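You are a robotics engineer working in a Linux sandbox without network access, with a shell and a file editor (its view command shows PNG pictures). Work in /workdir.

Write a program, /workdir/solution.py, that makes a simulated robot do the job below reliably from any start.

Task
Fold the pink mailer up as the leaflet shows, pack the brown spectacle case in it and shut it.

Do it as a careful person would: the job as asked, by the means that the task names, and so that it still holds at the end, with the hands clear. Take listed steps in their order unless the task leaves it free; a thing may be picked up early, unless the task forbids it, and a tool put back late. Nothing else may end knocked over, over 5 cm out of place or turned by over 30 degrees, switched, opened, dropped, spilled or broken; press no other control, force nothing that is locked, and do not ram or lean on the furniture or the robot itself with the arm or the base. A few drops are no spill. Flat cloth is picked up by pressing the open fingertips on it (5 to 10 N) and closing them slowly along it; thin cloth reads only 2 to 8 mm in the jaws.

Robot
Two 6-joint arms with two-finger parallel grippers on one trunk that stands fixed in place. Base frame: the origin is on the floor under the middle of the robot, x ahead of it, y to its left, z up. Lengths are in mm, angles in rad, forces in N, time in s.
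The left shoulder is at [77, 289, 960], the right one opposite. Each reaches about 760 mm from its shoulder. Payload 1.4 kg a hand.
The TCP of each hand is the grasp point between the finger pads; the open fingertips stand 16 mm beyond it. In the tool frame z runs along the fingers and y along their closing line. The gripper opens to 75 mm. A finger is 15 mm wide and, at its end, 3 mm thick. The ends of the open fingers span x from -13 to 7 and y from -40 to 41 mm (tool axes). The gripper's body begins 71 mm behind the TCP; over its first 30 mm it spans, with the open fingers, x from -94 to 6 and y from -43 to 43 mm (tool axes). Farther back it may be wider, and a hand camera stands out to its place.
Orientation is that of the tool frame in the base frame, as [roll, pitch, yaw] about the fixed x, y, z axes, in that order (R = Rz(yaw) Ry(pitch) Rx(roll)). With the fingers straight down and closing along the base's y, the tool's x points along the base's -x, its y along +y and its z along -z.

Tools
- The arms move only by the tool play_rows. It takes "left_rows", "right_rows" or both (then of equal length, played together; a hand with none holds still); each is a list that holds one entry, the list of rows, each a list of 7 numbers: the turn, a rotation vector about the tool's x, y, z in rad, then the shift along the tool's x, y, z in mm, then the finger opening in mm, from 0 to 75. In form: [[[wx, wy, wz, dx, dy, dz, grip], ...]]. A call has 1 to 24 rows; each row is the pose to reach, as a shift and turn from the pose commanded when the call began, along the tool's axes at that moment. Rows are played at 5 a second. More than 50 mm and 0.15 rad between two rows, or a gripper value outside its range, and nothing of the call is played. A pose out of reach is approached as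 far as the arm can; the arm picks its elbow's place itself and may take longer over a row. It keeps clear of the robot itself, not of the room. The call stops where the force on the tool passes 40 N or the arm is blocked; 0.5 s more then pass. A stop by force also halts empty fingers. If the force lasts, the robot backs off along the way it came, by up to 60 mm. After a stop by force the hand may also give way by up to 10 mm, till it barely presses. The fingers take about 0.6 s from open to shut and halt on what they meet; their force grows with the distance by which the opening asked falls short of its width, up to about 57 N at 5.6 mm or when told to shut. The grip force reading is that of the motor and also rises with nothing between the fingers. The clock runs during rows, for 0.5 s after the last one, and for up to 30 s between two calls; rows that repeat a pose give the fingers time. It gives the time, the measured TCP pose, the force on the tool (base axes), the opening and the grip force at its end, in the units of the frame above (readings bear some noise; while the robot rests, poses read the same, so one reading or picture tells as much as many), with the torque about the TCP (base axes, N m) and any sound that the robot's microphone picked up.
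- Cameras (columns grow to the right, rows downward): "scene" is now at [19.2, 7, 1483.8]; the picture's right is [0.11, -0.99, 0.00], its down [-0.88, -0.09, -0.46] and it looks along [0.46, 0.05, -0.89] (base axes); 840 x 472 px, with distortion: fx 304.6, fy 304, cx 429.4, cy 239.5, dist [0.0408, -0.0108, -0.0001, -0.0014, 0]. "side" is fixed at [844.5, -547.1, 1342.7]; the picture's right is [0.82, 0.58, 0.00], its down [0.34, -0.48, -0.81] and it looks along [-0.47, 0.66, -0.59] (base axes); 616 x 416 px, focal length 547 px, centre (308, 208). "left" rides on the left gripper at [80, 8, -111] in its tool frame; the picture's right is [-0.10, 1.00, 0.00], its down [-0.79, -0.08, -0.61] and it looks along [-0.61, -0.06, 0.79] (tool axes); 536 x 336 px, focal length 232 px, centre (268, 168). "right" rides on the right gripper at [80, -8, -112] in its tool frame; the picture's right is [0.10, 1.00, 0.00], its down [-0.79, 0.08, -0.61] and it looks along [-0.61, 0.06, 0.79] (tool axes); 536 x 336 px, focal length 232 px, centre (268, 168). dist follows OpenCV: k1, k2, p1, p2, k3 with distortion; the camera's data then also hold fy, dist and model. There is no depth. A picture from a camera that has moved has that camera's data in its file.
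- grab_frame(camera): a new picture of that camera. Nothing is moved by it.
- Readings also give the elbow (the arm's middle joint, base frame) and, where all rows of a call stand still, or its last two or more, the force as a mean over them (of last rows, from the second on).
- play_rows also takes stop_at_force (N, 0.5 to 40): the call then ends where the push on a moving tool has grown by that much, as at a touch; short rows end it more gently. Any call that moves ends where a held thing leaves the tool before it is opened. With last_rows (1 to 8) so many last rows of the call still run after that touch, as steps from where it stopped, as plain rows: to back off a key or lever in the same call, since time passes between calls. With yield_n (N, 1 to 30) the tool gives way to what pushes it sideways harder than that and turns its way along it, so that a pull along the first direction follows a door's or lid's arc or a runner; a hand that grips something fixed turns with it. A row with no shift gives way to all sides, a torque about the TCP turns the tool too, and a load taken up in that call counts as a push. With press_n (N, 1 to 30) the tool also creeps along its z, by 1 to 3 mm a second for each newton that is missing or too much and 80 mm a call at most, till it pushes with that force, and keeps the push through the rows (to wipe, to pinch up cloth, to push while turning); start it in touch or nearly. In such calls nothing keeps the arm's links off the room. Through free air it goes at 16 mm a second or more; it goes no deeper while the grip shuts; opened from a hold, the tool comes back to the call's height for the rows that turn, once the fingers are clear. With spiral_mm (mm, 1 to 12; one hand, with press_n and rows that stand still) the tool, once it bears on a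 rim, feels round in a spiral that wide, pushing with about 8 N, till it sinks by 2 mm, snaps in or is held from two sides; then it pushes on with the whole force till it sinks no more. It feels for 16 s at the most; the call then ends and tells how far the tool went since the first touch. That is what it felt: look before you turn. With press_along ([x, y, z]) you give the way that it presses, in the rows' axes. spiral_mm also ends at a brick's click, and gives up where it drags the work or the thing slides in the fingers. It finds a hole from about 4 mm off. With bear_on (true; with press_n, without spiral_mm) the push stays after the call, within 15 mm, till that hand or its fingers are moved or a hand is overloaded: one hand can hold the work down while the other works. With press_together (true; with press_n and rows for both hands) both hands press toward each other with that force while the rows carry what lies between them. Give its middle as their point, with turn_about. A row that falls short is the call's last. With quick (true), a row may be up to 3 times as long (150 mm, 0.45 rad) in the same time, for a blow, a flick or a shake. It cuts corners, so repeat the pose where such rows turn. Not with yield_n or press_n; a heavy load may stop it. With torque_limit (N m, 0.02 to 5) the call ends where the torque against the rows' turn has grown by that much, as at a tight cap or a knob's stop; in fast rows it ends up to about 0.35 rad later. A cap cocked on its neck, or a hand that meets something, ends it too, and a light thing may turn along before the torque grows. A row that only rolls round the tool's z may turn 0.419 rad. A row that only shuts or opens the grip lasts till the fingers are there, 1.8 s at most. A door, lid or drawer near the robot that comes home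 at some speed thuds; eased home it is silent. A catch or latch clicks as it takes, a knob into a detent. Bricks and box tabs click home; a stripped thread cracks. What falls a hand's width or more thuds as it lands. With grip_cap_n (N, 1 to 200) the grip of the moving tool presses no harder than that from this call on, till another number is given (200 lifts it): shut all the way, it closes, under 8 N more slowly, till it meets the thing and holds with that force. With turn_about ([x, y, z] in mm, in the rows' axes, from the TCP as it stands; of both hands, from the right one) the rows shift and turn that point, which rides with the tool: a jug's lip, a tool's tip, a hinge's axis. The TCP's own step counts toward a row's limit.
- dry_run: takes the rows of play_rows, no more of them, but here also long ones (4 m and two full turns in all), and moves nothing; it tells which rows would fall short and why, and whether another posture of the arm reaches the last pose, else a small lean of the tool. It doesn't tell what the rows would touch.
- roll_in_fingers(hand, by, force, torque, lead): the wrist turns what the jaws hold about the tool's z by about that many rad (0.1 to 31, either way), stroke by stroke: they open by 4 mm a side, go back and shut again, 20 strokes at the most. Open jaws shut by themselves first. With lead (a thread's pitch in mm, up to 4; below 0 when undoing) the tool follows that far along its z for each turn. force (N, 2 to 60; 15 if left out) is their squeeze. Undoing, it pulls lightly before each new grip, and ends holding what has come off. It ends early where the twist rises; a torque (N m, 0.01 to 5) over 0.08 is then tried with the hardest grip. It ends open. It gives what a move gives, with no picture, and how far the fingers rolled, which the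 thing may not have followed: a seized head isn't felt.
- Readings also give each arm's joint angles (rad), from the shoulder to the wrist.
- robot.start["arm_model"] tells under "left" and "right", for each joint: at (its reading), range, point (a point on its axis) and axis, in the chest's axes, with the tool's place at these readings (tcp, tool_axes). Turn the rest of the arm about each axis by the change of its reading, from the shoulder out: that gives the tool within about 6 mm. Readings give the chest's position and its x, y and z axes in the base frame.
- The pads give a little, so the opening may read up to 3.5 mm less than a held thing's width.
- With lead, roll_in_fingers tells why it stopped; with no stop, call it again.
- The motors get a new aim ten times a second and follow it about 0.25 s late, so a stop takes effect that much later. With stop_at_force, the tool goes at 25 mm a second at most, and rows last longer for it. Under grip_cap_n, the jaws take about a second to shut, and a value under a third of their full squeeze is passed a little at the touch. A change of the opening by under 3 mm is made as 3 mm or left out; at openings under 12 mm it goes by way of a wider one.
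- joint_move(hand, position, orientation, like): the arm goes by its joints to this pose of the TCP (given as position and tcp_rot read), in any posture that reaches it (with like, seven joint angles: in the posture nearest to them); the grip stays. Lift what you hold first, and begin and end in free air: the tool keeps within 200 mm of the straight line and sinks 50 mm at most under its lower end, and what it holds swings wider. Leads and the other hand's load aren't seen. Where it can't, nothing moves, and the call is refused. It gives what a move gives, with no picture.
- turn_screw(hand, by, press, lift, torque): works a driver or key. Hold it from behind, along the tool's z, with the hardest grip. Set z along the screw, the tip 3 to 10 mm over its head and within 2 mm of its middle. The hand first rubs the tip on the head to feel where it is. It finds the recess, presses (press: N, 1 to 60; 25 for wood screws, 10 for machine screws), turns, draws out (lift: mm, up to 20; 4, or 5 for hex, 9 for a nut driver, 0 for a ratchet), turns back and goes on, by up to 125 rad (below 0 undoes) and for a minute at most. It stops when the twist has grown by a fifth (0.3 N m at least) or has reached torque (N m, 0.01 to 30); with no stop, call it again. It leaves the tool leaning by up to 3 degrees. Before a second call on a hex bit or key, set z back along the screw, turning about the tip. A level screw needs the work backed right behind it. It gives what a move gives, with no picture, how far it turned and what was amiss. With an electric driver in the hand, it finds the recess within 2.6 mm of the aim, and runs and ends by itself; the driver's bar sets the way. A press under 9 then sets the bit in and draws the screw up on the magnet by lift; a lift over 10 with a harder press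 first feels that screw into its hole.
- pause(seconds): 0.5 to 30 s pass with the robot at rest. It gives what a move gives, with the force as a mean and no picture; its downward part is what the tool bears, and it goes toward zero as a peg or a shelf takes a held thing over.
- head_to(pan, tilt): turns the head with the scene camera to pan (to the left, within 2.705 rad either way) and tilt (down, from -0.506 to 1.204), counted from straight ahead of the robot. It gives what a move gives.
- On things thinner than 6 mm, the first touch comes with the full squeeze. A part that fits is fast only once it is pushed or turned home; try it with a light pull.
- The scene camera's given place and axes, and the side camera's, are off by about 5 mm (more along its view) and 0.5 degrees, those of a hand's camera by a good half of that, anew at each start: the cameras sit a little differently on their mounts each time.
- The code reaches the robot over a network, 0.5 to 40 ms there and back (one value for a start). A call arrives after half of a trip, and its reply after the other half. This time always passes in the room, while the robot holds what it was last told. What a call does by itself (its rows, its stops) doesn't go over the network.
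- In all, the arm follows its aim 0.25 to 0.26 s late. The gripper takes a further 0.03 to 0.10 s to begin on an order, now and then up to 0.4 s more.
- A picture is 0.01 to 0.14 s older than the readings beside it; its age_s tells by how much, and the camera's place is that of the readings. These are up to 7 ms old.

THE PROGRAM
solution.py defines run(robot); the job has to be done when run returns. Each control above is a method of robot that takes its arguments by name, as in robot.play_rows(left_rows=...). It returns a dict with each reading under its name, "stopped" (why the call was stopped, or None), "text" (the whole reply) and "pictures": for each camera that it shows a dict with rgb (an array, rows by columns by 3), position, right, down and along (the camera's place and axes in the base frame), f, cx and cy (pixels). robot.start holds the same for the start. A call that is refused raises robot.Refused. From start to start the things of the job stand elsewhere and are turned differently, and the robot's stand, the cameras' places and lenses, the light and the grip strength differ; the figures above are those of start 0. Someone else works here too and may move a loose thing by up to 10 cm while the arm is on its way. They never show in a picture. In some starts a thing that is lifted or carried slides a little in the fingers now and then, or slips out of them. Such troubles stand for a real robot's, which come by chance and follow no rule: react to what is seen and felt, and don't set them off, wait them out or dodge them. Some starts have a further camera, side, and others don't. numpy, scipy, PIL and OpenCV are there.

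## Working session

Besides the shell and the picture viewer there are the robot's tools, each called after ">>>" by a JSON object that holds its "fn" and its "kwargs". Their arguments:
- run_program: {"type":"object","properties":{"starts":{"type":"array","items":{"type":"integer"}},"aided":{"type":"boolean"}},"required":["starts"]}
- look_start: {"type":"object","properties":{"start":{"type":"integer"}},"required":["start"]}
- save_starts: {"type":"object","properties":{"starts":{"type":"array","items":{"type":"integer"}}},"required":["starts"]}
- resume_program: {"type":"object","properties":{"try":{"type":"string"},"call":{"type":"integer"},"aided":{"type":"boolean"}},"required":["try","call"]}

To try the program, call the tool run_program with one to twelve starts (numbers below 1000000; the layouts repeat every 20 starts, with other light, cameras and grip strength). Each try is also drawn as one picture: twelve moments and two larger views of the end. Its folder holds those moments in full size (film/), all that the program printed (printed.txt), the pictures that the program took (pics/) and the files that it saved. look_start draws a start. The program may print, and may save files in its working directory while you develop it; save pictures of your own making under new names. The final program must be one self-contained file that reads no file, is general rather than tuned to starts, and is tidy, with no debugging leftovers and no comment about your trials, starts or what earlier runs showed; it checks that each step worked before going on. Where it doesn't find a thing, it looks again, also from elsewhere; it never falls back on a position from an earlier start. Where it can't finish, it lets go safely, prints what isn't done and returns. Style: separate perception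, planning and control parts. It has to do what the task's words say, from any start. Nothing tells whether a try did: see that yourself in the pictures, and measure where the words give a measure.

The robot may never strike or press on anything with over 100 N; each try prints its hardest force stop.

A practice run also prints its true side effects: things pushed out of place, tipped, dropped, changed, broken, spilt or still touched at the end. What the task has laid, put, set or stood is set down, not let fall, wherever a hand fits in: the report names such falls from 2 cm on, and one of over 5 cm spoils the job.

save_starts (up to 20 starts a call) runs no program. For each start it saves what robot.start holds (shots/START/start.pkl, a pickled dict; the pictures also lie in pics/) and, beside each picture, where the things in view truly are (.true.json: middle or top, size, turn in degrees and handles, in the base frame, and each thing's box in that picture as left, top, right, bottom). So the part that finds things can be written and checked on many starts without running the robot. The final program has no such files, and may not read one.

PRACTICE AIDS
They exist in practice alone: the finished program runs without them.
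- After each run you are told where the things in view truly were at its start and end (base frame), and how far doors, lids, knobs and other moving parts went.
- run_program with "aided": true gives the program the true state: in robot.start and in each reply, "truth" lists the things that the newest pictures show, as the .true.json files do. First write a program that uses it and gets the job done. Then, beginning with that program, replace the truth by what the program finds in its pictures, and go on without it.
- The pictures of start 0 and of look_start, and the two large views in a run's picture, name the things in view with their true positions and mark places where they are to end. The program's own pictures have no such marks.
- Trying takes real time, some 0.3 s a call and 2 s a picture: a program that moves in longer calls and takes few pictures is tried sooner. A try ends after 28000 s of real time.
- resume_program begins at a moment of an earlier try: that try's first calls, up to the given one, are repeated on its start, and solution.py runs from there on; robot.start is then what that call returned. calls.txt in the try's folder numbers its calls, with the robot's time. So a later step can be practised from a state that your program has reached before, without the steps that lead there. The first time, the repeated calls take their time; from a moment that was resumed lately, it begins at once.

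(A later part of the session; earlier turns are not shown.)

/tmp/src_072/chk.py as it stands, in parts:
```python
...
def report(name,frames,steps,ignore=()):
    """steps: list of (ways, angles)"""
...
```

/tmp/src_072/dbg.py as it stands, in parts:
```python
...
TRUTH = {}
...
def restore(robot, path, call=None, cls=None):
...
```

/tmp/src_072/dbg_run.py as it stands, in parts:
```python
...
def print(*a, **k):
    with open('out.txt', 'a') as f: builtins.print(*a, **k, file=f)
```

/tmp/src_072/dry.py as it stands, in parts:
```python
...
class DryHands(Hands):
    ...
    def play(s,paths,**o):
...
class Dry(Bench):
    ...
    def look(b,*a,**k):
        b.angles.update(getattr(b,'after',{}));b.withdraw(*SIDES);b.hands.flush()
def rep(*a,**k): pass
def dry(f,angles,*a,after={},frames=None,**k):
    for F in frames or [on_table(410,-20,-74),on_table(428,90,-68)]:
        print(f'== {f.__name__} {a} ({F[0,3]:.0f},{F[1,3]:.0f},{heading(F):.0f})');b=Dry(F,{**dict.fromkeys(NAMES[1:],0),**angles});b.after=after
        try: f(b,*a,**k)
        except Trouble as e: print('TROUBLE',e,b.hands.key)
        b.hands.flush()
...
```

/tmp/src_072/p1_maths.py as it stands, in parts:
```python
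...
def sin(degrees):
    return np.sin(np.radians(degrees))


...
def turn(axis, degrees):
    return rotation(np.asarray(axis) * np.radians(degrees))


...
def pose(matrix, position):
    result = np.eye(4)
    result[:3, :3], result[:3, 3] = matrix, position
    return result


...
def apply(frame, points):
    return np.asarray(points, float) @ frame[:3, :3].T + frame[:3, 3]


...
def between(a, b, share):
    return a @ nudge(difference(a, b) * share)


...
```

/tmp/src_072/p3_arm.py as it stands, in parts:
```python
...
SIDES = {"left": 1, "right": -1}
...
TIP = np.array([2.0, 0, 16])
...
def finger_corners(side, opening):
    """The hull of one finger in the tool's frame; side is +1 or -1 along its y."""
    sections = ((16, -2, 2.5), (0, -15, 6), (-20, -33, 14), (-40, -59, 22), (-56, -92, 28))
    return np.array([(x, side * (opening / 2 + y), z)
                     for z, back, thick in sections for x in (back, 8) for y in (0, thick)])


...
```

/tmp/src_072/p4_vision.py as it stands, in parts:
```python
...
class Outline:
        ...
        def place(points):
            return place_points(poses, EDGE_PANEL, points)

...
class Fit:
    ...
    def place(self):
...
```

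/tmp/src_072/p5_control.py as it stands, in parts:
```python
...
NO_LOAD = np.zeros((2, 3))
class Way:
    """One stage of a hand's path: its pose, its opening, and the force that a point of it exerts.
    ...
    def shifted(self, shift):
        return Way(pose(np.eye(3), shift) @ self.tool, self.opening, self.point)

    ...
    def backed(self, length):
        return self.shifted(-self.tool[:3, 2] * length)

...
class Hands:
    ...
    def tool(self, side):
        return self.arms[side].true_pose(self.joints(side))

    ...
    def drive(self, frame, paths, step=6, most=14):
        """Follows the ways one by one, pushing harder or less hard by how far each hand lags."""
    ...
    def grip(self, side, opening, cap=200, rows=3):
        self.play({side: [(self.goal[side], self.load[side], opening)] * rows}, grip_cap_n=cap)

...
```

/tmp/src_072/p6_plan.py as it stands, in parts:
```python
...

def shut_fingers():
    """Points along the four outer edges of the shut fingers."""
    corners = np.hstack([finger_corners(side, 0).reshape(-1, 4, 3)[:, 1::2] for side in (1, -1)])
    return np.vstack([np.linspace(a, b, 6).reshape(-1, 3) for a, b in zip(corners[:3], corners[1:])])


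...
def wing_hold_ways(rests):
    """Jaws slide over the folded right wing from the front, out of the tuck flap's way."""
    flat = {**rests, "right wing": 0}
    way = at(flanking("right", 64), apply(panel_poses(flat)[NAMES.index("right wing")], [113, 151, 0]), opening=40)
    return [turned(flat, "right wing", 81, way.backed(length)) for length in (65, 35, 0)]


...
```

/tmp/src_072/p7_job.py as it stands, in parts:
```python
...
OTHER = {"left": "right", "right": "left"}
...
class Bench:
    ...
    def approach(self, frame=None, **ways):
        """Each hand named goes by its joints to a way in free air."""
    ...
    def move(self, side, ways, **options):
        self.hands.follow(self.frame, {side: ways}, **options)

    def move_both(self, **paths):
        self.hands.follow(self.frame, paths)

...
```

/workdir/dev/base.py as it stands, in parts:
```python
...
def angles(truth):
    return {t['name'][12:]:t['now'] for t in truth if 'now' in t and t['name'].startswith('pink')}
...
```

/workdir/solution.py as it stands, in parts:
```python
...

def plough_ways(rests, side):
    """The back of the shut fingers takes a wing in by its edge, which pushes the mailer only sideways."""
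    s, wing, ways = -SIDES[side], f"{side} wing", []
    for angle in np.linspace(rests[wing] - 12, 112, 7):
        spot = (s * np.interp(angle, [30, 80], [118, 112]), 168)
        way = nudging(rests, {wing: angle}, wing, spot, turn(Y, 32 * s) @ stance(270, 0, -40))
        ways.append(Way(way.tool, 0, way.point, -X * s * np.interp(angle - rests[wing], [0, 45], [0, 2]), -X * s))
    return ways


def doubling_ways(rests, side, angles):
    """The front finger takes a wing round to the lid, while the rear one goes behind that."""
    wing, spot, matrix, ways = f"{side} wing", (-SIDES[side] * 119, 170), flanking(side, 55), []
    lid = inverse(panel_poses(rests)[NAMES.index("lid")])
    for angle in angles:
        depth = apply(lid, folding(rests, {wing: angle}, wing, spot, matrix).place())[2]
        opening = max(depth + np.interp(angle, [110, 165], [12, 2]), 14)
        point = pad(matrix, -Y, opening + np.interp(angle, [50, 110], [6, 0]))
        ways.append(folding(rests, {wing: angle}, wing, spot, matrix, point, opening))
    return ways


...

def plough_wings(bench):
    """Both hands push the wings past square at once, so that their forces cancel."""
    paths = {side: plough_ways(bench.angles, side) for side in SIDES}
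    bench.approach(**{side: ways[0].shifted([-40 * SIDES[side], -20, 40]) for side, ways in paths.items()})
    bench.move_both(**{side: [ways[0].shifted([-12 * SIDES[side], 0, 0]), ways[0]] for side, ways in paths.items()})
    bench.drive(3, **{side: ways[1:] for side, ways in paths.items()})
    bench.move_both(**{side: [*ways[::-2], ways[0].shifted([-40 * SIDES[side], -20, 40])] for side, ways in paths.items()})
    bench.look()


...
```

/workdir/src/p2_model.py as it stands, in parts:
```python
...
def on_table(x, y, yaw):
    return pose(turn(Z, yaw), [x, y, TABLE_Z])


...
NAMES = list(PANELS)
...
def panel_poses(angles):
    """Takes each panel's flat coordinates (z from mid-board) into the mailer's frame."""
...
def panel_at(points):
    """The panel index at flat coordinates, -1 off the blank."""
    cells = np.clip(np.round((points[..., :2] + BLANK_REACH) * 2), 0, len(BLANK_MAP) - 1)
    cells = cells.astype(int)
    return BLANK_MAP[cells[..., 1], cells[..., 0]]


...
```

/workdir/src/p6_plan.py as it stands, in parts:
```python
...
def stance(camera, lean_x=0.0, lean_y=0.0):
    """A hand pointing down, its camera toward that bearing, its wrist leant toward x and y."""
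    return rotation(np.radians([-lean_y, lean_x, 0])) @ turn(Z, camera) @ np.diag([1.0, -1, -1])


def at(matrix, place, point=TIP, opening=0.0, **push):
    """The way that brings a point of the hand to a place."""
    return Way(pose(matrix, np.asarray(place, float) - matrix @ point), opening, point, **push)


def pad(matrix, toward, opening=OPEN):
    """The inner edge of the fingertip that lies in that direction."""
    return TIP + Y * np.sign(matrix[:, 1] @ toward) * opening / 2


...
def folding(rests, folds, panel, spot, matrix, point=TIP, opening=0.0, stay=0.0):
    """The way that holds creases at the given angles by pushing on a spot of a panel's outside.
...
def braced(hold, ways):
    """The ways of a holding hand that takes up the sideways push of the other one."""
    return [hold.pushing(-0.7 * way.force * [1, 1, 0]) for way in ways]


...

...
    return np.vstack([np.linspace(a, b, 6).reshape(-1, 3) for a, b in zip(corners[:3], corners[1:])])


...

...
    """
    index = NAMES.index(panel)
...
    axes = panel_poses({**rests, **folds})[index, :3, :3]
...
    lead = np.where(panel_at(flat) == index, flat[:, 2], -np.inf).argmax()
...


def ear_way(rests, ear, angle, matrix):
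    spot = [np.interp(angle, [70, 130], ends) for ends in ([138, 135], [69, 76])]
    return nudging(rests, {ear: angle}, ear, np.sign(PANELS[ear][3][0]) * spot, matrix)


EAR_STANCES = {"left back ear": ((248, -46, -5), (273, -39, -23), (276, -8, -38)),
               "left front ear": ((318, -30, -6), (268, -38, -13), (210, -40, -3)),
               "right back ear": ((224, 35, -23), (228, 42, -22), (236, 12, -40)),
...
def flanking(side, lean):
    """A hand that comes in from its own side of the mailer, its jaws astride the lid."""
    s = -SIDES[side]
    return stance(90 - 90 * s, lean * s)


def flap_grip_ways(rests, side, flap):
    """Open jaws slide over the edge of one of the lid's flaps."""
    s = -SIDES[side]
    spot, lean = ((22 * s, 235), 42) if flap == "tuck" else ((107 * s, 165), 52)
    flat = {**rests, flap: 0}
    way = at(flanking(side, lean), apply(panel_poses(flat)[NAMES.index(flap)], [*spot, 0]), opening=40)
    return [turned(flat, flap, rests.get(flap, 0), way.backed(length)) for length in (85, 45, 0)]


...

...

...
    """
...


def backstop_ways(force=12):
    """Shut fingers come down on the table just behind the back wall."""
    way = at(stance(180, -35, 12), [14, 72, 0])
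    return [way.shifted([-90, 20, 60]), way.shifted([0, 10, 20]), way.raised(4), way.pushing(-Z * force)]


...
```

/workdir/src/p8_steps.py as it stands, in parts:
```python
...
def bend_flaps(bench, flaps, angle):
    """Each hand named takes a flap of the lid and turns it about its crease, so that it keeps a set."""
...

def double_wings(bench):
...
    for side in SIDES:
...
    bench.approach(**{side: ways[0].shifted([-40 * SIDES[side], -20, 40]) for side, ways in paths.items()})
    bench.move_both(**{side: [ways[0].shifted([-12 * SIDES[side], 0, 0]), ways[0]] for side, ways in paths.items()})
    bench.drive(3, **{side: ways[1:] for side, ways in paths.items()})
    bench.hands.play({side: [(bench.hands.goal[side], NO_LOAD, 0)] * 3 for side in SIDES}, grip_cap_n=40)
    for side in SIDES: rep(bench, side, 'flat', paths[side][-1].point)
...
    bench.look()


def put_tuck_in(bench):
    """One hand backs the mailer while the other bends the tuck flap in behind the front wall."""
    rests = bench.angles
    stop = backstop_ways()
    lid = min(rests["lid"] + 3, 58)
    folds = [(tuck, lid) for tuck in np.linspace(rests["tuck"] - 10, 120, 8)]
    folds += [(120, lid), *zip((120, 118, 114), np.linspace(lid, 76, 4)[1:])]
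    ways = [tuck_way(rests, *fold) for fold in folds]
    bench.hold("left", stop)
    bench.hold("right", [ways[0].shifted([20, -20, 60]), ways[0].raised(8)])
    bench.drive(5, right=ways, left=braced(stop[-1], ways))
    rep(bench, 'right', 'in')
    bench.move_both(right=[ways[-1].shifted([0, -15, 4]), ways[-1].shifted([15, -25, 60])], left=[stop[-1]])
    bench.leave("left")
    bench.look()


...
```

```bash
cd /workdir/src; python3 - <<'E'
import re
def cut(p,name):
    return re.sub(r'def %s\(.*?\n\n\n(?=\S)'%name,'',p,count=1,flags=re.S)
p=open('p6_plan.py').read()
for n in ('plough_ways','doubling_ways','nudging'): p=cut(p,n)
a=p.index('def shut_fingers');b=p.index('def ear_way(')
p=p[:a]+'''def finger_edges(side, opening):
    """Points along the four long edges of one finger."""
    corners = finger_corners(side, opening).reshape(-1, 4, 3)
    return np.vstack([np.linspace(a, b, 6).reshape(-1, 3) for a, b in zip(corners[:3], corners[1:])])


def nudging(rests, folds, panel, spot, matrix, finger=0, opening=0):
    """Shut fingers, or the one given, push on a panel's outside with whichever part leads.

    The spot is where the tip lies over the panel.
    """
    index = NAMES.index(panel)
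    points = np.vstack([finger_edges(side, opening) for side in ([finger] if finger else (1, -1))])
    axes = panel_poses({**rests, **folds})[index, :3, :3]
    flat = (points - TIP - Y * finger * opening / 2) @ matrix.T @ axes + [*spot, 0]
    lead = np.where(panel_at(flat) == index, flat[:, 2], -np.inf).argmax()
    return folding(rests, folds, panel, flat[lead, :2], matrix, points[lead], opening)


'''+p[b:]
p=p.replace('def backstop_ways(','''def wing_way(rests, side, angle, swung):
    """One finger takes a wing round; as the hand swings (0 to 1), the other gets behind the lid.

    Unswung, it bears on the wing's edge and so pushes the light mailer only sideways.
    """
    s, wing = -SIDES[side], f"{side} wing"
    matrix = between(pose(turn(Y, 32 * s) @ stance(270, 0, -40), 0), pose(flanking(side, 55), 0), swung)
    radius = np.interp(angle, [30, 80, 120], [31, 25, 27])
    opening = radius * sin(max(angle, 90)) + np.interp(angle, [100, 130], [13, 7])
    way = nudging(rests, {wing: angle}, wing, (s * (87.5 + radius), 168), matrix[:3, :3], s, opening)
    push = -X * s * np.interp(angle - rests[wing], [0, 45], [0, 2]) * sin(max(angle, 90))
    return Way(way.tool, opening, way.point, push, -X * s)


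def backstop_ways(''')
open('p6_plan.py','w').write(p)
p=open('p8_steps.py').read()
for n in ('plough_wings','double_wings'): p=cut(p,n)
p=p.replace('def put_tuck_in(','''def double_wings(bench):
    """Both hands push the bent wings round at once, so that their forces cancel, and squeeze them flat."""
    rests, paths, exits = bench.angles, {}, {}
    for side in SIDES:
        stages = [(angle, 0) for angle in np.linspace(rests[f"{side} wing"] - 12, 92, 6)]
        stages += [(93, 0.25), (94, 0.5), (95, 0.75), (97, 1), (112, 1), (127, 1), (142, 1), (155, 1), (166, 1)]
        paths[side] = [wing_way(rests, side, *stage) for stage in stages]
        exits[side] = [wing_way(rests, side, angle, 1).backed(0) for angle in (150, 130, 110, 92)]
    bench.approach(**{side: ways[0].shifted([-40 * SIDES[side], -20, 40]) for side, ways in paths.items()})
    bench.move_both(**{side: [ways[0].shifted([-12 * SIDES[side], 0, 0]), ways[0]] for side, ways in paths.items()})
    bench.drive(3, **{side: ways[1:] for side, ways in paths.items()})
    bench.hands.play({side: [(bench.hands.goal[side], NO_LOAD, 0)] * 3 for side in SIDES}, grip_cap_n=40)
    for side in SIDES: rep(bench, side, 'flat', paths[side][-1].point)
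    bench.move_both(**{side: [*ways, ways[-1].backed(70)] for side, ways in exits.items()})
    bench.look()


def put_tuck_in(''')
open('p8_steps.py','w').write(p)
E
cat > /tmp/g1.py <<'E'
exec(open('/workdir/src/dry.py').read())
A=dict(front=89,back=89)
for s in SIDES: A.update({f'{s} {k}':90 for k in ('front ear','back ear','outer','top','inner')})
def state(*a):pass
TRUTH['calls']=0
FS=[on_table(398,0,-87),on_table(420,90,-81)]
A.update({'left wing':42,'right wing':42,'tuck':0,'lid':0})
dry(double_wings,A,frames=FS,after={'left wing':90,'right wing':90})
st=[(42,0),(60,0),(80,0),(92,0),(93,.25),(94,.5),(95,.75),(97,1),(112,1),(127,1),(142,1),(155,1),(166,1)]
report('w',FS,[({s:wing_way(A,s,w,l) for s in SIDES},{**A,'left wing':w,'right wing':w}) for w,l in st])
for w,l in st:
    y=wing_way(A,'right',w,l);print(w,l,apply(y.tool,TIP+Y*y.opening/2).round(),apply(y.tool,TIP-Y*y.opening/2).round(),y.point.round(),y.place().round(),y.force.round(1))
A.update({'left wing':90,'right wing':90})
dry(bend_flaps,A,{'left':'tuck'},76,frames=FS)
E
python3 /tmp/g1.py
cat > x_b.py <<'E'
def run(robot):
    b = bench = restore(robot, '/workdir/runs/072_start0/s21.pkl')
    TRUTH['verbose'] = 1; TRUTH['skip'] = ('ear', 'outer', 'top', 'inner', 'front')
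    try:
        double_wings(b)
        if min(b.angles['left wing'], b.angles['right wing']) > 80: bend_flaps(b, {'left': 'tuck'}, 76); b.look()
    except Trouble as e: print('TROUBLE', e)
E
./mk x_b.py
```

```text
== double_wings () (398,0,-87)
  double_wings:304 n17 llim=11@1 rlim=11@1
  double_wings:305 n7 l:LW=4@7 r:RW=4@7
  double_wings:306 n34 l:lid=3@32 l:tuck=2@32 l:LW=-9@34 r:lid=3@32 r:tuck=2@32 r:RW=-9@34
  double_wings:307 n3 l:lid=-4@1 l:tuck=-5@1 l:LW=-11@1 r:lid=-4@1 r:tuck=-5@1 r:RW=-11@1
  double_wings:309 n10 l:lid=2@1 l:tuck=1@1 l:LW=-6@1 r:lid=1@1 r:tuck=1@1 r:RW=-6@1
  double_wings:310 n8 llim=6@8 rlim=6@8
== double_wings () (420,90,-81)
  double_wings:305 n7 l:LW=4@7 r:RW=4@7
  double_wings:306 n34 l:lid=3@32 l:tuck=2@32 l:LW=-9@34 r:lid=3@32 r:tuck=2@32 r:RW=-9@34
  double_wings:307 n3 l:lid=-4@1 l:tuck=-5@1 l:LW=-11@1 r:lid=-4@1 r:tuck=-5@1 r:RW=-11@1
  double_wings:309 n10 l:lid=2@1 l:tuck=1@1 l:LW=-6@1 r:lid=2@1 r:tuck=1@1 r:RW=-6@1
  double_wings:310 n8 llim=8@8
== w
  (398,0,-87) l:left wing=-2@1 r:right wing=-2@1 l:lid=3@10 l:tuck=2@10 r:lid=3@10 r:tuck=2@10
  (420,90,-81) l:left wing=-2@1 r:right wing=-2@1 l:lid=3@10 l:tuck=2@10 r:lid=3@10 r:tuck=2@10
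42 0 [121.  51. 113.] [157.  51.  90.] [ 8. 30. -8.] [120.  31. 130.] [0. 0. 0.]
60 0 [110.  40. 113.] [145.  40.  92.] [ 8. 28. -4.] [110.  23. 127.] [-0.8  0.   0. ]
80 0 [ 98.  35. 113.] [130.  35.  93.] [ 8. 22. 16.] [ 94.  30. 111.] [-1.7  0.   0. ]
92 0 [ 92.  33. 113.] [125.  33.  93.] [ 8. 22. 16.] [ 88.  28. 111.] [-2.  0.  0.]
93 0.25 [ 90.  33. 113.] [121.  47.  96.] [-2. 22. 16.] [ 88.  35. 117.] [-2.  0.  0.]
94 0.5 [ 90.  33. 113.] [114.  60. 101.] [-2. 22. 16.] [ 87.  33. 117.] [-2.  0.  0.]
95 0.75 [ 89.  32. 113.] [103.  68. 107.] [-2. 22. 16.] [ 87.  31. 117.] [-2.  0.  0.]
97 1 [ 88.  32. 113.] [ 88.  71. 113.] [-2. 19. 16.] [ 86.  32. 117.] [-2.  0.  0.]
112 1 [ 81.  32. 113.] [ 81.  68. 113.] [-2. 18. 16.] [ 78.  32. 117.] [-1.9  0.   0. ]
127 1 [ 74.  35. 113.] [ 74.  64. 113.] [-2. 15. 16.] [ 72.  35. 117.] [-1.6  0.   0. ]
142 1 [ 68.  40. 113.] [ 68.  63. 113.] [-2. 12. 16.] [ 66.  40. 116.] [-1.2  0.   0. ]
155 1 [ 64.  45. 113.] [ 64.  63. 113.] [-2.  9. 16.] [ 62.  45. 116.] [-0.8  0.   0. ]
166 1 [ 62.  50. 113.] [ 62.  64. 113.] [-2.  7. 16.] [ 59.  50. 116.] [-0.5  0.   0. ]
== bend_flaps ({'left': 'tuck'}, 76) (398,0,-87)
  bend_flaps:271 n19 rlim=6@1 llim=9@14
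  bend_flaps:273 n3 l:tuck=-2@1
  bend_flaps:275 n13 llim=11@13 l:tuck=-7@1
  bend_flaps:278 n6 l:lid=8@3 l:tuck=4@5
  bend_flaps:279 n8 l:tuck=-6@3
== bend_flaps ({'left': 'tuck'}, 76) (420,90,-81)
  bend_flaps:271 n19 rlim=10@13 llim=9@14
  bend_flaps:273 n3 l:tuck=-2@1
  bend_flaps:275 n14 llim=6@14 l:tuck=-7@1
  bend_flaps:278 n6 l:lid=8@3 l:tuck=4@5
  bend_flaps:279 n8 l:tuck=-6@3
```

>>> {"fn": "resume_program", "kwargs": {"try": "072_start0", "call": 619, "aided": true}}

```text
start 0: the program ran to its end; ended at 956 s after 25 calls; force stops 0; side effects: none; picture: runs/075_start0/film.png
truly, at the start (base frame, mm): pink mailer middle [401.0, 27.0, 741.0], turned -80.0 degrees; brown spectacle case middle [606.0, -123.0, 756.0], turned -175.0 degrees; pink mailer inside top [405.0, 28.0, 743.0], turned -80.0 degrees; pink mailer left front ear middle [301.0, 131.0, 741.0], turned to -0.0 degrees (shut 90.0, open 0.0); pink mailer left outer wall middle [380.0, 149.0, 741.0], turned to -0.0 degrees (shut 90.0, open 0.0); pink mailer front wall middle [321.0, 13.0, 741.0], turned to 0.0 degrees (shut 90.0, open 0.0); pink mailer left wall top middle [375.0, 178.0, 741.0], turned to 0.0 degrees (shut 90.0, open 0.0); pink mailer left inner wall middle [370.0, 206.0, 741.0], turned to 0.0 degrees (shut 90.0, open 0.0); pink mailer right front ear middle [342.0, -105.0, 741.0], turned to -0.0 degrees (shut 90.0, open 0.0); pink mailer left back ear middle [460.0, 159.0, 741.0], turned to 0.0 degrees (shut 90.0, open 0.0); pink mailer right wall top middle [428.0, -123.0, 741.0], turned to 0.0 degrees (shut 90.0, open 0.0); pink mailer right outer wall middle [423.0, -95.0, 741.0], turned to -0.0 degrees (shut 90.0, open 0.0); pink mailer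 back wall middle [482.0, 41.0, 741.0], turned to -0.0 degrees (shut 90.0, open 0.0); pink mailer right inner wall middle [433.0, -151.0, 741.0], turned to 0.0 degrees (shut 90.0, open 0.0); pink mailer left lid wing middle [544.0, 159.0, 741.0], turned to 0.0 degrees (shut 90.0, open 0.0); pink mailer right back ear middle [501.0, -77.0, 741.0], turned to 0.0 degrees (shut 90.0, open 0.0)
truly, at the end (base frame, mm): pink mailer middle [344.0, 141.0, 741.0], turned -81.0 degrees; brown spectacle case middle [369.0, 139.0, 759.0], turned -79.0 degrees; pink mailer inside top [348.0, 141.0, 743.0], turned -81.0 degrees; pink mailer tuck flap middle [395.0, 149.0, 924.0], turned to -0.0 degrees (shut 90.0, open 0.0); pink mailer lid middle [397.0, 149.0, 847.0], turned to 0.6 degrees (shut 90.0, open 0.0); pink mailer left lid wing middle [366.0, 231.0, 848.0], turned to 94.3 degrees (shut 90.0, open 0.0); pink mailer right lid wing middle [397.0, 51.0, 849.0], turned to 57.4 degrees (shut 90.0, open 0.0); pink mailer left wall top middle [329.0, 235.0, 793.0], turned to 88.3 degrees (shut 90.0, open 0.0); pink mailer right wall top middle [359.0, 47.0, 793.0], turned to 81.0 degrees (shut 90.0, open 0.0); pink mailer front wall middle [288.0, 132.0, 767.0], turned to 90.0 degrees (shut 90.0, open 0.0); pink mailer back wall middle [399.0, 150.0, 767.0], turned to 91.0 degrees (shut 90.0, open 0.0); pink mailer left inner wall middle [330.0, 231.0, 768.0], turned to 90.9 degrees (shut 90.0, open 0.0); pink mailer left outer wall middle [329.0, 238.0, 767.0], turned to 89.4 degrees (shut 90.0, open 0.0); pink mailer right inner wall middle [358.0, 50.0, 769.0], turned to 98.1 degrees (shut 90.0, open 0.0); pink mailer right outer wall middle [359.0, 43.0, 767.0], turned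 to 89.5 degrees (shut 90.0, open 0.0); leaflet middle [679.0, 277.0, 873.0], turned -44.0 degrees
truly, parts that move: pink mailer left front ear turns from 90 (shut) to 0 (open) degrees: -0 at the start, -0 to -0 on the way, -0 at the end; pink mailer left outer wall turns from 90 (shut) to 0 (open) degrees: -0 at the start, -0 to 89.4 on the way, 89.4 at the end; pink mailer front wall turns from 90 (shut) to 0 (open) degrees: 0 at the start, 0 to 90 on the way, 90 at the end; pink mailer left wall top turns from 90 (shut) to 0 (open) degrees: 0 at the start, 0 to 88.4 on the way, 88.3 at the end; pink mailer left inner wall turns from 90 (shut) to 0 (open) degrees: 0 at the start, 0 to 90.9 on the way, 90.9 at the end; pink mailer right front ear turns from 90 (shut) to 0 (open) degrees: -0 at the start, -0 to -0 on the way, -0 at the end; pink mailer left back ear turns from 90 (shut) to 0 (open) degrees: 0 at the start, 0 to 0 on the way, 0 at the end; pink mailer right wall top turns from 90 (shut) to 0 (open) degrees: 0 at the start, 0 to 81 on the way, 81 at the end
```

```bash
cd /workdir; ./last | cut -c1-200
```

```text
/workdir/runs/075_start0
  l [-119.   33.  125.] err [-0.  1. -1.] F0+0 box [ 0. -1. -0.] 
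  r [121.  31. 130.] err [ 0. -1. -0.] F0+0 box [ 0. -1. -0.] 
  l [-112.   27.  126.] err [ 1.  2. -1.] F1-0 box [ 0. -1. -0.] LW=52 RW=48
  r [114.  25. 126.] err [ 0.  0. -1.] F1+0 box [ 0. -1. -0.] 
  l [-104.   21.  126.] err [ 1.  2. -1.] F1-0 box [-1. -1. -0.] LW=64 RW=63
  r [105.  19. 126.] err [-1. -2. -1.] F1-0 box [-1. -1. -0.] 
  l [-96.  33. 110.] err [-2.  3. -1.] F2+0 box [-1. -1. -0.] LW=73 RW=74
  r [ 95.  29. 111.] err [ 1. -1. -1.] F2+0 box [-1. -1. -0.] 
  l [-90.  31. 111.] err [-3.  3. -1.] F2+1 box [-1. -1. -0.] LW=85 RW=85
  r [ 89.  28. 111.] err [ 1.  0. -1.] F2+0 box [-1. -1. -0.] 
  l [-86.  37. 117.] err [ 2.  3. -0.] F2+0 box [-1.  1. -0.] LW=92 RW=92
  r [ 87.  34. 117.] err [-1. -0. -0.] F2+0 box [-1.  1. -0.] 
  l [-88.  39. 117.] err [-1.  6. -1.] F2+0 box [ 0.  1. -0.] LW=84 RW=88
  r [ 89.  36. 117.] err [ 2.  2. -1.] F2+1 box [ 0.  1. -0.] 
  l [-88.  38. 116.] err [-2.  7. -2.] F2+1 box [ 0.  1. -0.] LW=87 lid=2 RW=92
  r [ 89.  34. 116.] err [ 3.  3. -1.] F2+1 box [ 0.  1. -0.] 
  l [-83.  30. 116.] err [ 3. -2. -1.] F2+0 box [ 1. -3. 11.] LW=106 lid=-0 RW=94
  r [ 85.  32. 117.] err [-0. -0. -0.] F2+1 box [ 1. -3. 11.] 
  l [-77.  33. 116.] err [ 1.  0. -1.] F2-0 box [  0. -12.  11.] LW=126 RW=93
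  r [ 77.  33. 117.] err [-1.  1. -0.] F2+1 box [  0. -12.  11.] 
  l [-73.  37. 115.] err [-2.  2. -2.] F2+0 box [ -1. -14.   7.] LW=140 RW=105
  r [ 71.  34. 117.] err [-1. -1.  0.] F2+1 box [ -1. -14.   7.] 
  l [-66.  43. 115.] err [-0.  3. -2.] F1+0 box [ -1. -18.   7.] LW=151 RW=108
  r [ 67.  39. 116.] err [ 2. -0. -0.] F1+1 box [ -1. -18.   7.] 
  l [-62.  48. 115.] err [-0.  3. -1.] F1+0 box [ -2. -27.   7.] LW=158 RW=98
  r [ 63.  45. 116.] err [ 2. -0. -1.] F1+1 box [ -2. -27.   7.] 
  l [-62.  54. 116.] err [-2.  4.  0.] F0+1 box [ -2. -28.   7.] LW=166
  r [ 63.  49. 114.] err [ 4. -1. -2.] F0+2 box [ -2. -28.   7.] 
flat    l t950 tip [-62.  55. 117.] err [-3.  5.  0.] rot 1 f [-2. -2.  2.] w8/36N box [ -2. -28.   5.] LW=172 back=90 tuck=-2 RW=68
flat    r t950 tip [ 67.  52. 112.] err [ 7.  2. -5.] rot 2 f [ 2. -0.  0.] w0/0N box [ -2. -28.   5.] LW=172 back=90 tuck=-2 RW=68
LOOK22 call 644 t956 at 352,150,-79 moved [   8. -152.  -29.] vs [0. 2. 0.] 0.53 LI=91 LT=88 LFE=90 LO=89 RI=98 RFE=90 LBE=90 RT=81 RO=90 LW=94 front=90 RBE=90 back=91 RW=57
```

```bash
cd /workdir/src; python3 - <<'E'
import re
def cut(p,name):
    return re.sub(r'def %s\(.*?\n\n\n(?=\S)'%name,'',p,count=1,flags=re.S)
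p=open('p6_plan.py').read()
p=p.replace("((107 * s, 165), 52)","((110 * s, 165), 52)")
p=p.replace('def backstop_ways(','''def wing_ways(rests, side):
    """The ways by which a hand comes to a bent wing, takes it round to the lid, and lets it go."""
    s = -SIDES[side]
    stages = [*((angle, 0) for angle in np.linspace(rests[f"{side} wing"] - 12, 92, 6)),
              (93, 0.25), (94, 0.5), (95, 0.75), *((angle, 1) for angle in (97, 112, 127, 142, 155, 166))]
    ways = [wing_way(rests, side, *stage) for stage in stages]
    matrix = ways[-1].tool[:3, :3]
    out = [at(matrix, [x * s, y, 113], pad(matrix, Y, opening), opening)
           for x, y, opening in ((64, 62, 22), (72, 63, 42), (82, 66, 66))]
    return ([ways[0].shifted([40 * s, -20, 40]), ways[0].shifted([12 * s, 0, 0]), ways[0]],
            ways[1:], [*out, out[-1].backed(70)])


def backstop_ways(''')
open('p6_plan.py','w').write(p)
p=open('p8_steps.py').read()
p=cut(p,'double_wings')
p=p.replace('def put_tuck_in(','''def double_wing(bench, side):
    """While the other wing is held, a bent wing is folded flat on the lid, so that it stays square."""
    other = OTHER[side]
    hold = flap_grip_ways(bench.angles, other, f"{other} wing")
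    come, push, leave = wing_ways(bench.angles, side)
    bench.hold(other, hold)
    bench.hands.grip(other, 0, 30, 3)
    held = Way(hold[-1].tool, 0, force=-Z * 2.5)
    bench.hold(side, come)
    bench.drive(3, **{side: push, other: braced(held, push)})
    bench.hands.grip(side, 0, 40, 3)
    rep(bench, side, 'flat', push[-1].point)
    bench.move(side, leave)
    rep(bench, side, 'free', push[-1].point)
    bench.move(other, [hold[-1], *hold[::-1]])
    bench.look()


def put_tuck_in(''')
open('p8_steps.py','w').write(p)
E
cat > /tmp/g1.py <<'E'
exec(open('/workdir/src/dry.py').read())
A=dict(front=89,back=89)
for s in SIDES: A.update({f'{s} {k}':90 for k in ('front ear','back ear','outer','top','inner')})
def state(*a):pass
TRUTH['calls']=0
FS=[on_table(398,0,-87),on_table(420,90,-81)]
A.update({'left wing':42,'right wing':42,'tuck':0,'lid':0})
dry(double_wing,A,'left',frames=FS,after={'left wing':94})
A['left wing']=94
dry(double_wing,A,'right',frames=FS,after={'right wing':94})
A['left wing']=42;A['right wing']=94
dry(double_wing,A,'left',frames=FS,after={'left wing':94})
E
python3 /tmp/g1.py
cat > x_b.py <<'E'
def run(robot):
    b = bench = restore(robot, '/workdir/runs/072_start0/s21.pkl')
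    TRUTH['verbose'] = 1; TRUTH['skip'] = ('ear', 'outer', 'top', 'inner', 'front')
    try:
        for s in ('left', 'right'): double_wing(b, s)
        if min(b.angles['left wing'], b.angles['right wing']) > 80: bend_flaps(b, {'left': 'tuck'}, 76); b.look()
    except Trouble as e: print('TROUBLE', e)
E
./mk x_b.py
```

```text
== double_wing ('left',) (398,0,-87)
  double_wing:301 n37 llim=6@1 rlim=11@14
  double_wing:302 n3 r:RW=-2@1
  double_wing:304 n19 l:LW=4@19
  double_wing:305 n34 l:lid=3@32 l:tuck=2@32 l:LW=-9@34 r:RW=-2@1
  double_wing:306 n3 l:lid=-4@1 l:tuck=-5@1 l:LW=-11@1
  double_wing:308 n11 l:lid=2@1 l:tuck=1@1 l:LW=-4@1
  double_wing:310 n11 r:RW=8@1
  double_wing:311 n16 llim=6@16 rlim=6@16
== double_wing ('left',) (420,90,-81)
  double_wing:301 n28 llim=8@1
  double_wing:302 n3 r:RW=-2@1
  double_wing:304 n19 l:LW=4@19
  double_wing:305 n34 l:lid=3@32 l:tuck=2@32 l:LW=-9@34 r:RW=-2@1
  double_wing:306 n3 l:lid=-4@1 l:tuck=-5@1 l:LW=-11@1
  double_wing:308 n11 l:lid=2@1 l:tuck=1@1 l:LW=-4@1
  double_wing:310 n11 r:RW=8@1
  double_wing:311 n11 llim=8@11
== double_wing ('right',) (398,0,-87)
  double_wing:301 n34 rlim=6@1 llim=11@14
  double_wing:302 n3 l:LW=-2@1
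  double_wing:304 n19 r:RW=4@19
  double_wing:305 n34 l:LW=-2@1 r:lid=3@32 r:tuck=2@32 r:RW=-9@34
  double_wing:306 n3 r:lid=-4@1 r:tuck=-5@1 r:RW=-11@1
  double_wing:308 n11 r:lid=1@3 r:tuck=1@3 r:RW=-4@1
  double_wing:310 n11 l:LW=7@1
  double_wing:311 n13 llim=6@13 rlim=6@13
== double_wing ('right',) (420,90,-81)
  double_wing:301 n35 rlim=10@13
  double_wing:302 n3 l:LW=-2@1
  double_wing:304 n19 r:RW=4@19
  double_wing:305 n34 l:LW=-2@1 r:lid=3@32 r:tuck=2@32 r:RW=-9@34
  double_wing:306 n3 r:lid=-4@1 r:tuck=-5@1 r:RW=-11@1
  double_wing:308 n11 r:lid=1@3 r:tuck=1@3 r:RW=-4@1
  double_wing:310 n11 l:LW=7@1
  double_wing:311 n14 llim=8@14
== double_wing ('left',) (398,0,-87)
  double_wing:301 n35 llim=6@1 rlim=11@14
  double_wing:302 n3 r:RW=-2@1
  double_wing:304 n19 l:LW=4@19
  double_wing:305 n34 l:lid=3@32 l:tuck=2@32 l:LW=-9@34 r:RW=-2@1
  double_wing:306 n3 l:lid=-4@1 l:tuck=-5@1 l:LW=-11@1
  double_wing:308 n11 l:lid=2@1 l:tuck=1@1 l:LW=-4@1
  double_wing:310 n11 r:RW=8@1
  double_wing:311 n14 llim=6@14 rlim=6@14
== double_wing ('left',) (420,90,-81)
  double_wing:301 n28 llim=8@1
  double_wing:302 n3 r:RW=-2@1
  double_wing:304 n19 l:LW=4@19
  double_wing:305 n34 l:lid=3@32 l:tuck=2@32 l:LW=-9@34 r:RW=-2@1
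  double_wing:306 n3 l:lid=-4@1 l:tuck=-5@1 l:LW=-11@1
  double_wing:308 n11 l:lid=2@1 l:tuck=1@1 l:LW=-4@1
  double_wing:310 n11 r:RW=8@1
  double_wing:311 n11 llim=8@11
```

>>> {"fn": "resume_program", "kwargs": {"try": "072_start0", "call": 619, "aided": true}}

```text
start 0: the program ran to its end; ended at 1039 s after 82 calls; force stops 0; side effects: none; picture: runs/076_start0/film.png
truly, at the start (base frame, mm): pink mailer middle [401.0, 27.0, 741.0], turned -80.0 degrees; brown spectacle case middle [606.0, -123.0, 756.0], turned -175.0 degrees; pink mailer inside top [405.0, 28.0, 743.0], turned -80.0 degrees; pink mailer left front ear middle [301.0, 131.0, 741.0], turned to -0.0 degrees (shut 90.0, open 0.0); pink mailer left outer wall middle [380.0, 149.0, 741.0], turned to -0.0 degrees (shut 90.0, open 0.0); pink mailer front wall middle [321.0, 13.0, 741.0], turned to 0.0 degrees (shut 90.0, open 0.0); pink mailer left wall top middle [375.0, 178.0, 741.0], turned to 0.0 degrees (shut 90.0, open 0.0); pink mailer left inner wall middle [370.0, 206.0, 741.0], turned to 0.0 degrees (shut 90.0, open 0.0); pink mailer right front ear middle [342.0, -105.0, 741.0], turned to -0.0 degrees (shut 90.0, open 0.0); pink mailer left back ear middle [460.0, 159.0, 741.0], turned to 0.0 degrees (shut 90.0, open 0.0); pink mailer right wall top middle [428.0, -123.0, 741.0], turned to 0.0 degrees (shut 90.0, open 0.0); pink mailer right outer wall middle [423.0, -95.0, 741.0], turned to -0.0 degrees (shut 90.0, open 0.0); pink mailer back wall middle [482.0, 41.0, 741.0], turned to -0.0 degrees (shut 90.0, open 0.0); pink mailer right inner wall middle [433.0, -151.0, 741.0], turned to 0.0 degrees (shut 90.0, open 0.0); pink mailer left lid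 wing middle [544.0, 159.0, 741.0], turned to 0.0 degrees (shut 90.0, open 0.0); pink mailer right back ear middle [501.0, -77.0, 741.0], turned to 0.0 degrees (shut 90.0, open 0.0)
truly, at the end (base frame, mm): pink mailer middle [376.0, -10.0, 741.0], turned -91.0 degrees; brown spectacle case middle [399.0, -8.0, 759.0], turned -94.0 degrees; pink mailer inside top [380.0, -10.0, 743.0], turned -91.0 degrees; pink mailer left lid wing middle [415.0, 76.0, 849.0], turned to 91.8 degrees (shut 90.0, open 0.0); pink mailer right lid wing middle [411.0, -97.0, 849.0], turned to 90.9 degrees (shut 90.0, open 0.0); pink mailer tuck flap middle [418.0, -11.0, 920.0], turned to 35.3 degrees (shut 90.0, open 0.0); pink mailer right wall top middle [374.0, -105.0, 793.0], turned to 81.0 degrees (shut 90.0, open 0.0); pink mailer left wall top middle [378.0, 86.0, 793.0], turned to 88.3 degrees (shut 90.0, open 0.0); pink mailer right outer wall middle [374.0, -108.0, 767.0], turned to 89.5 degrees (shut 90.0, open 0.0); pink mailer left outer wall middle [378.0, 89.0, 767.0], turned to 89.4 degrees (shut 90.0, open 0.0); pink mailer right inner wall middle [374.0, -101.0, 769.0], turned to 98.1 degrees (shut 90.0, open 0.0); pink mailer left inner wall middle [378.0, 82.0, 768.0], turned to 90.9 degrees (shut 90.0, open 0.0); pink mailer lid middle [432.0, -11.0, 847.0], turned to 0.5 degrees (shut 90.0, open 0.0); pink mailer front wall middle [319.0, -8.0, 767.0], turned to 90.0 degrees (shut 90.0, open 0.0); pink mailer back wall middle [432.0, -11.0, 767.0], turned to 89.9 degrees (shut 90.0, open 0.0); leaflet middle [679.0, 277.0, 873.0], turned -44.0 degrees
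truly, parts that move: pink mailer left front ear turns from 90 (shut) to 0 (open) degrees: -0 at the start, -0 to -0 on the way, -0 at the end; pink mailer left outer wall turns from 90 (shut) to 0 (open) degrees: -0 at the start, -0 to 89.4 on the way, 89.4 at the end; pink mailer front wall turns from 90 (shut) to 0 (open) degrees: 0 at the start, 0 to 90 on the way, 90 at the end; pink mailer left wall top turns from 90 (shut) to 0 (open) degrees: 0 at the start, 0 to 88.4 on the way, 88.3 at the end; pink mailer left inner wall turns from 90 (shut) to 0 (open) degrees: 0 at the start, 0 to 90.9 on the way, 90.9 at the end; pink mailer right front ear turns from 90 (shut) to 0 (open) degrees: -0 at the start, -0 to -0 on the way, -0 at the end; pink mailer left back ear turns from 90 (shut) to 0 (open) degrees: 0 at the start, 0 to 0 on the way, 0 at the end; pink mailer right wall top turns from 90 (shut) to 0 (open) degrees: 0 at the start, 0 to 81 on the way, 81 at the end
```

```bash
cd /workdir; ./last | cut -c1-200
```

```text
/workdir/runs/076_start0
  l [-119.   33.  125.] err [-0.  1. -2.] F0+0 box [ 0. -1.  1.] lid=-1
  l [-112.   27.  127.] err [ 1.  2. -0.] F1-0 box [ 0. -1.  1.] LW=52
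  l [-105.   22.  126.] err [ 0.  2. -1.] F1-0 box [ 0. -1.  1.] LW=62
  l [-96.  33. 110.] err [-2.  3. -1.] F2+0 box [ 0. -1.  1.] LW=74
  l [-90.  31. 111.] err [-2.  3. -1.] F2+1 box [ 0. -1. -0.] LW=86
  l [-87.  38. 117.] err [ 1.  3. -0.] F2+0 box [ 0.  0. -0.] LW=93
  l [-89.  39. 116.] err [-2.  6. -1.] F2+1 box [ 0.  0. -0.] LW=88
  l [-89.  37. 115.] err [-3.  6. -2.] F2+1 box [ 1.  0. -0.] LW=90
  l [-80.  29. 117.] err [ 6. -3.  0.] F2+0 box [ 1.  0. -0.] LW=111
  l [-77.  29. 115.] err [ 1. -3. -2.] F2-0 box [ 1.  0. -0.] LW=116
  l [-71.  29. 114.] err [ 0. -6. -3.] F2-0 box [ 0.  0. -0.] LW=125
  l [-68.  37. 113.] err [-2. -3. -3.] F1+0 box [ 0.  0. -0.] LW=140
  l [-64.  42. 113.] err [-2. -3. -3.] F1+1 box [0. 0. 1.] LW=151
  l [-62.  48. 113.] err [-2. -2. -3.] F0+1 box [0. 0. 1.] LW=160
flat    l t960 tip [-61.  48. 113.] err [-2. -2. -3.] rot 1 f [-3. -3.  0.] w6/37N box [ 1.  1. -0.] LW=172 back=90 RW=42
free    l t963 tip [-136.   28.  157.] err [1. 2. 0.] rot 0 f [ 1. -1. -1.] w66/0N box [0. 0. 1.] LW=92 back=90 RW=42
LOOK22 call 649 t970 at 387,-2,-86 moved [ 1.  2. -1.] vs [ 1.  2. -2.] 0.64 LI=91 LT=88 LFE=90 LO=89 RI=98 RFE=90 LBE=90 RT=81 RO=90 LW=92 front=90 RBE=90 back=90 RW=41
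  r [121.  31. 130.] err [0. 1. 0.] F0+0 box [-1.  1.  2.] LW=93
  r [115.  26. 127.] err [2. 2. 0.] F1+0 box [-1.  1.  2.] RW=49
  r [105.  18. 127.] err [-0. -1.  0.] F1+0 box [-2.  1.  1.] RW=64
  r [ 95.  29. 111.] err [ 1. -0.  0.] F2+1 box [-2.  1.  1.] RW=79
  r [ 89.  27. 112.] err [ 1. -0.  1.] F2+1 box [-2.  0. -0.] LW=94 RW=92
  r [ 88.  34. 118.] err [0. 0. 1.] F2+1 box [-3. -1. -0.] 
  r [ 87.  33. 117.] err [0. 0. 0.] F2+1 box [-4. -5. -1.] LW=96 RW=89
  r [ 88.  30. 116.] err [ 1. -0. -1.] F2+1 box [-5. -6. -2.] LW=97 RW=86
  r [ 84.  26. 117.] err [-1. -5.  0.] F2+1 box [-5. -6. -2.] RW=99
  r [ 76.  24. 115.] err [-3. -8. -1.] F2+0 box [-5. -6. -2.] RW=115
  r [ 71.  27. 116.] err [-0. -7. -1.] F2+0 box [-4. -5. -0.] LW=96 RW=124
  r [ 67.  34. 116.] err [ 2. -5. -0.] F1+1 box [-4. -5. -0.] RW=139
  r [ 63.  40. 116.] err [ 1. -4. -1.] F1+1 box [-2. -4.  2.] LW=95 RW=149
  r [ 60.  46. 115.] err [ 1. -3. -1.] F0+1 box [-2. -3.  3.] RW=159
flat    r t1004 tip [ 60.  48. 115.] err [ 0. -1. -1.] rot 1 f [ 2. -1.  1.] w6/38N box [-2. -5.  2.] LW=95 back=90 RW=172
free    r t1006 tip [137.  27. 159.] err [0. 0. 2.] rot 0 f [-1. -1. -0.] w66/0N box [-2. -4.  2.] LW=95 back=90 RW=91
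LOOK23 call 679 t1013 at 387,2,-89 moved [-3. -4.  0.] vs [-1. -0. -1.] 0.72 LI=91 LT=88 LFE=90 LO=89 RI=98 RFE=90 LBE=90 RT=81 RO=90 LW=92 front=90 RBE=90 back=90 RW=91
bend20  l t1026 tip [-22.  44. 175.] err [-0. -8. -4.] rot 3 f [3. 2. 4.] w2/30N box [-0. -1.  0.] LW=92 back=90 lid=6 tuck=11 RW=91
bend34  l t1027 tip [-23.  43. 174.] err [-1. -6. -3.] rot 3 f [-0. -0.  6.] w2/30N box [-0. -0. -1.] LW=92 back=90 lid=6 tuck=25 RW=91
bend48  l t1028 tip [-22.  43. 172.] err [ 0. -3. -2.] rot 2 f [-1. -0.  6.] w2/30N box [-1. -1.  0.] LW=92 back=90 lid=5 tuck=42 RW=91
bend62  l t1029 tip [-21.  44. 170.] err [ 1.  1. -1.] rot 1 f [ 0. -1.  6.] w2/30N box [-1.  0.  1.] LW=92 back=90 lid=4 tuck=59 RW=91
bend76  l t1030 tip [-22.  43. 167.] err [-0.  1. -0.] rot 0 f [ 1. -2.  6.] w2/30N box [-0.  0.  1.] LW=92 back=90 lid=4 tuck=74 RW=91
free    l t1035 tip [-61.  23. 214.] err [1. 2. 2.] rot 0 f [1. 0. 0.] w40/0N box [-0.  0.  0.] LW=92 back=90 tuck=35 RW=91
LOOK24 call 701 t1038 at 387,1,-89 moved [ 0.  1. -1.] vs [ 0.  0. -1.] 0.67 LI=91 LT=88 LFE=90 LO=89 RI=98 RFE=90 LBE=90 RT=81 RO=90 LW=92 front=90 RBE=90 back=90 tuck=35 RW=91
```

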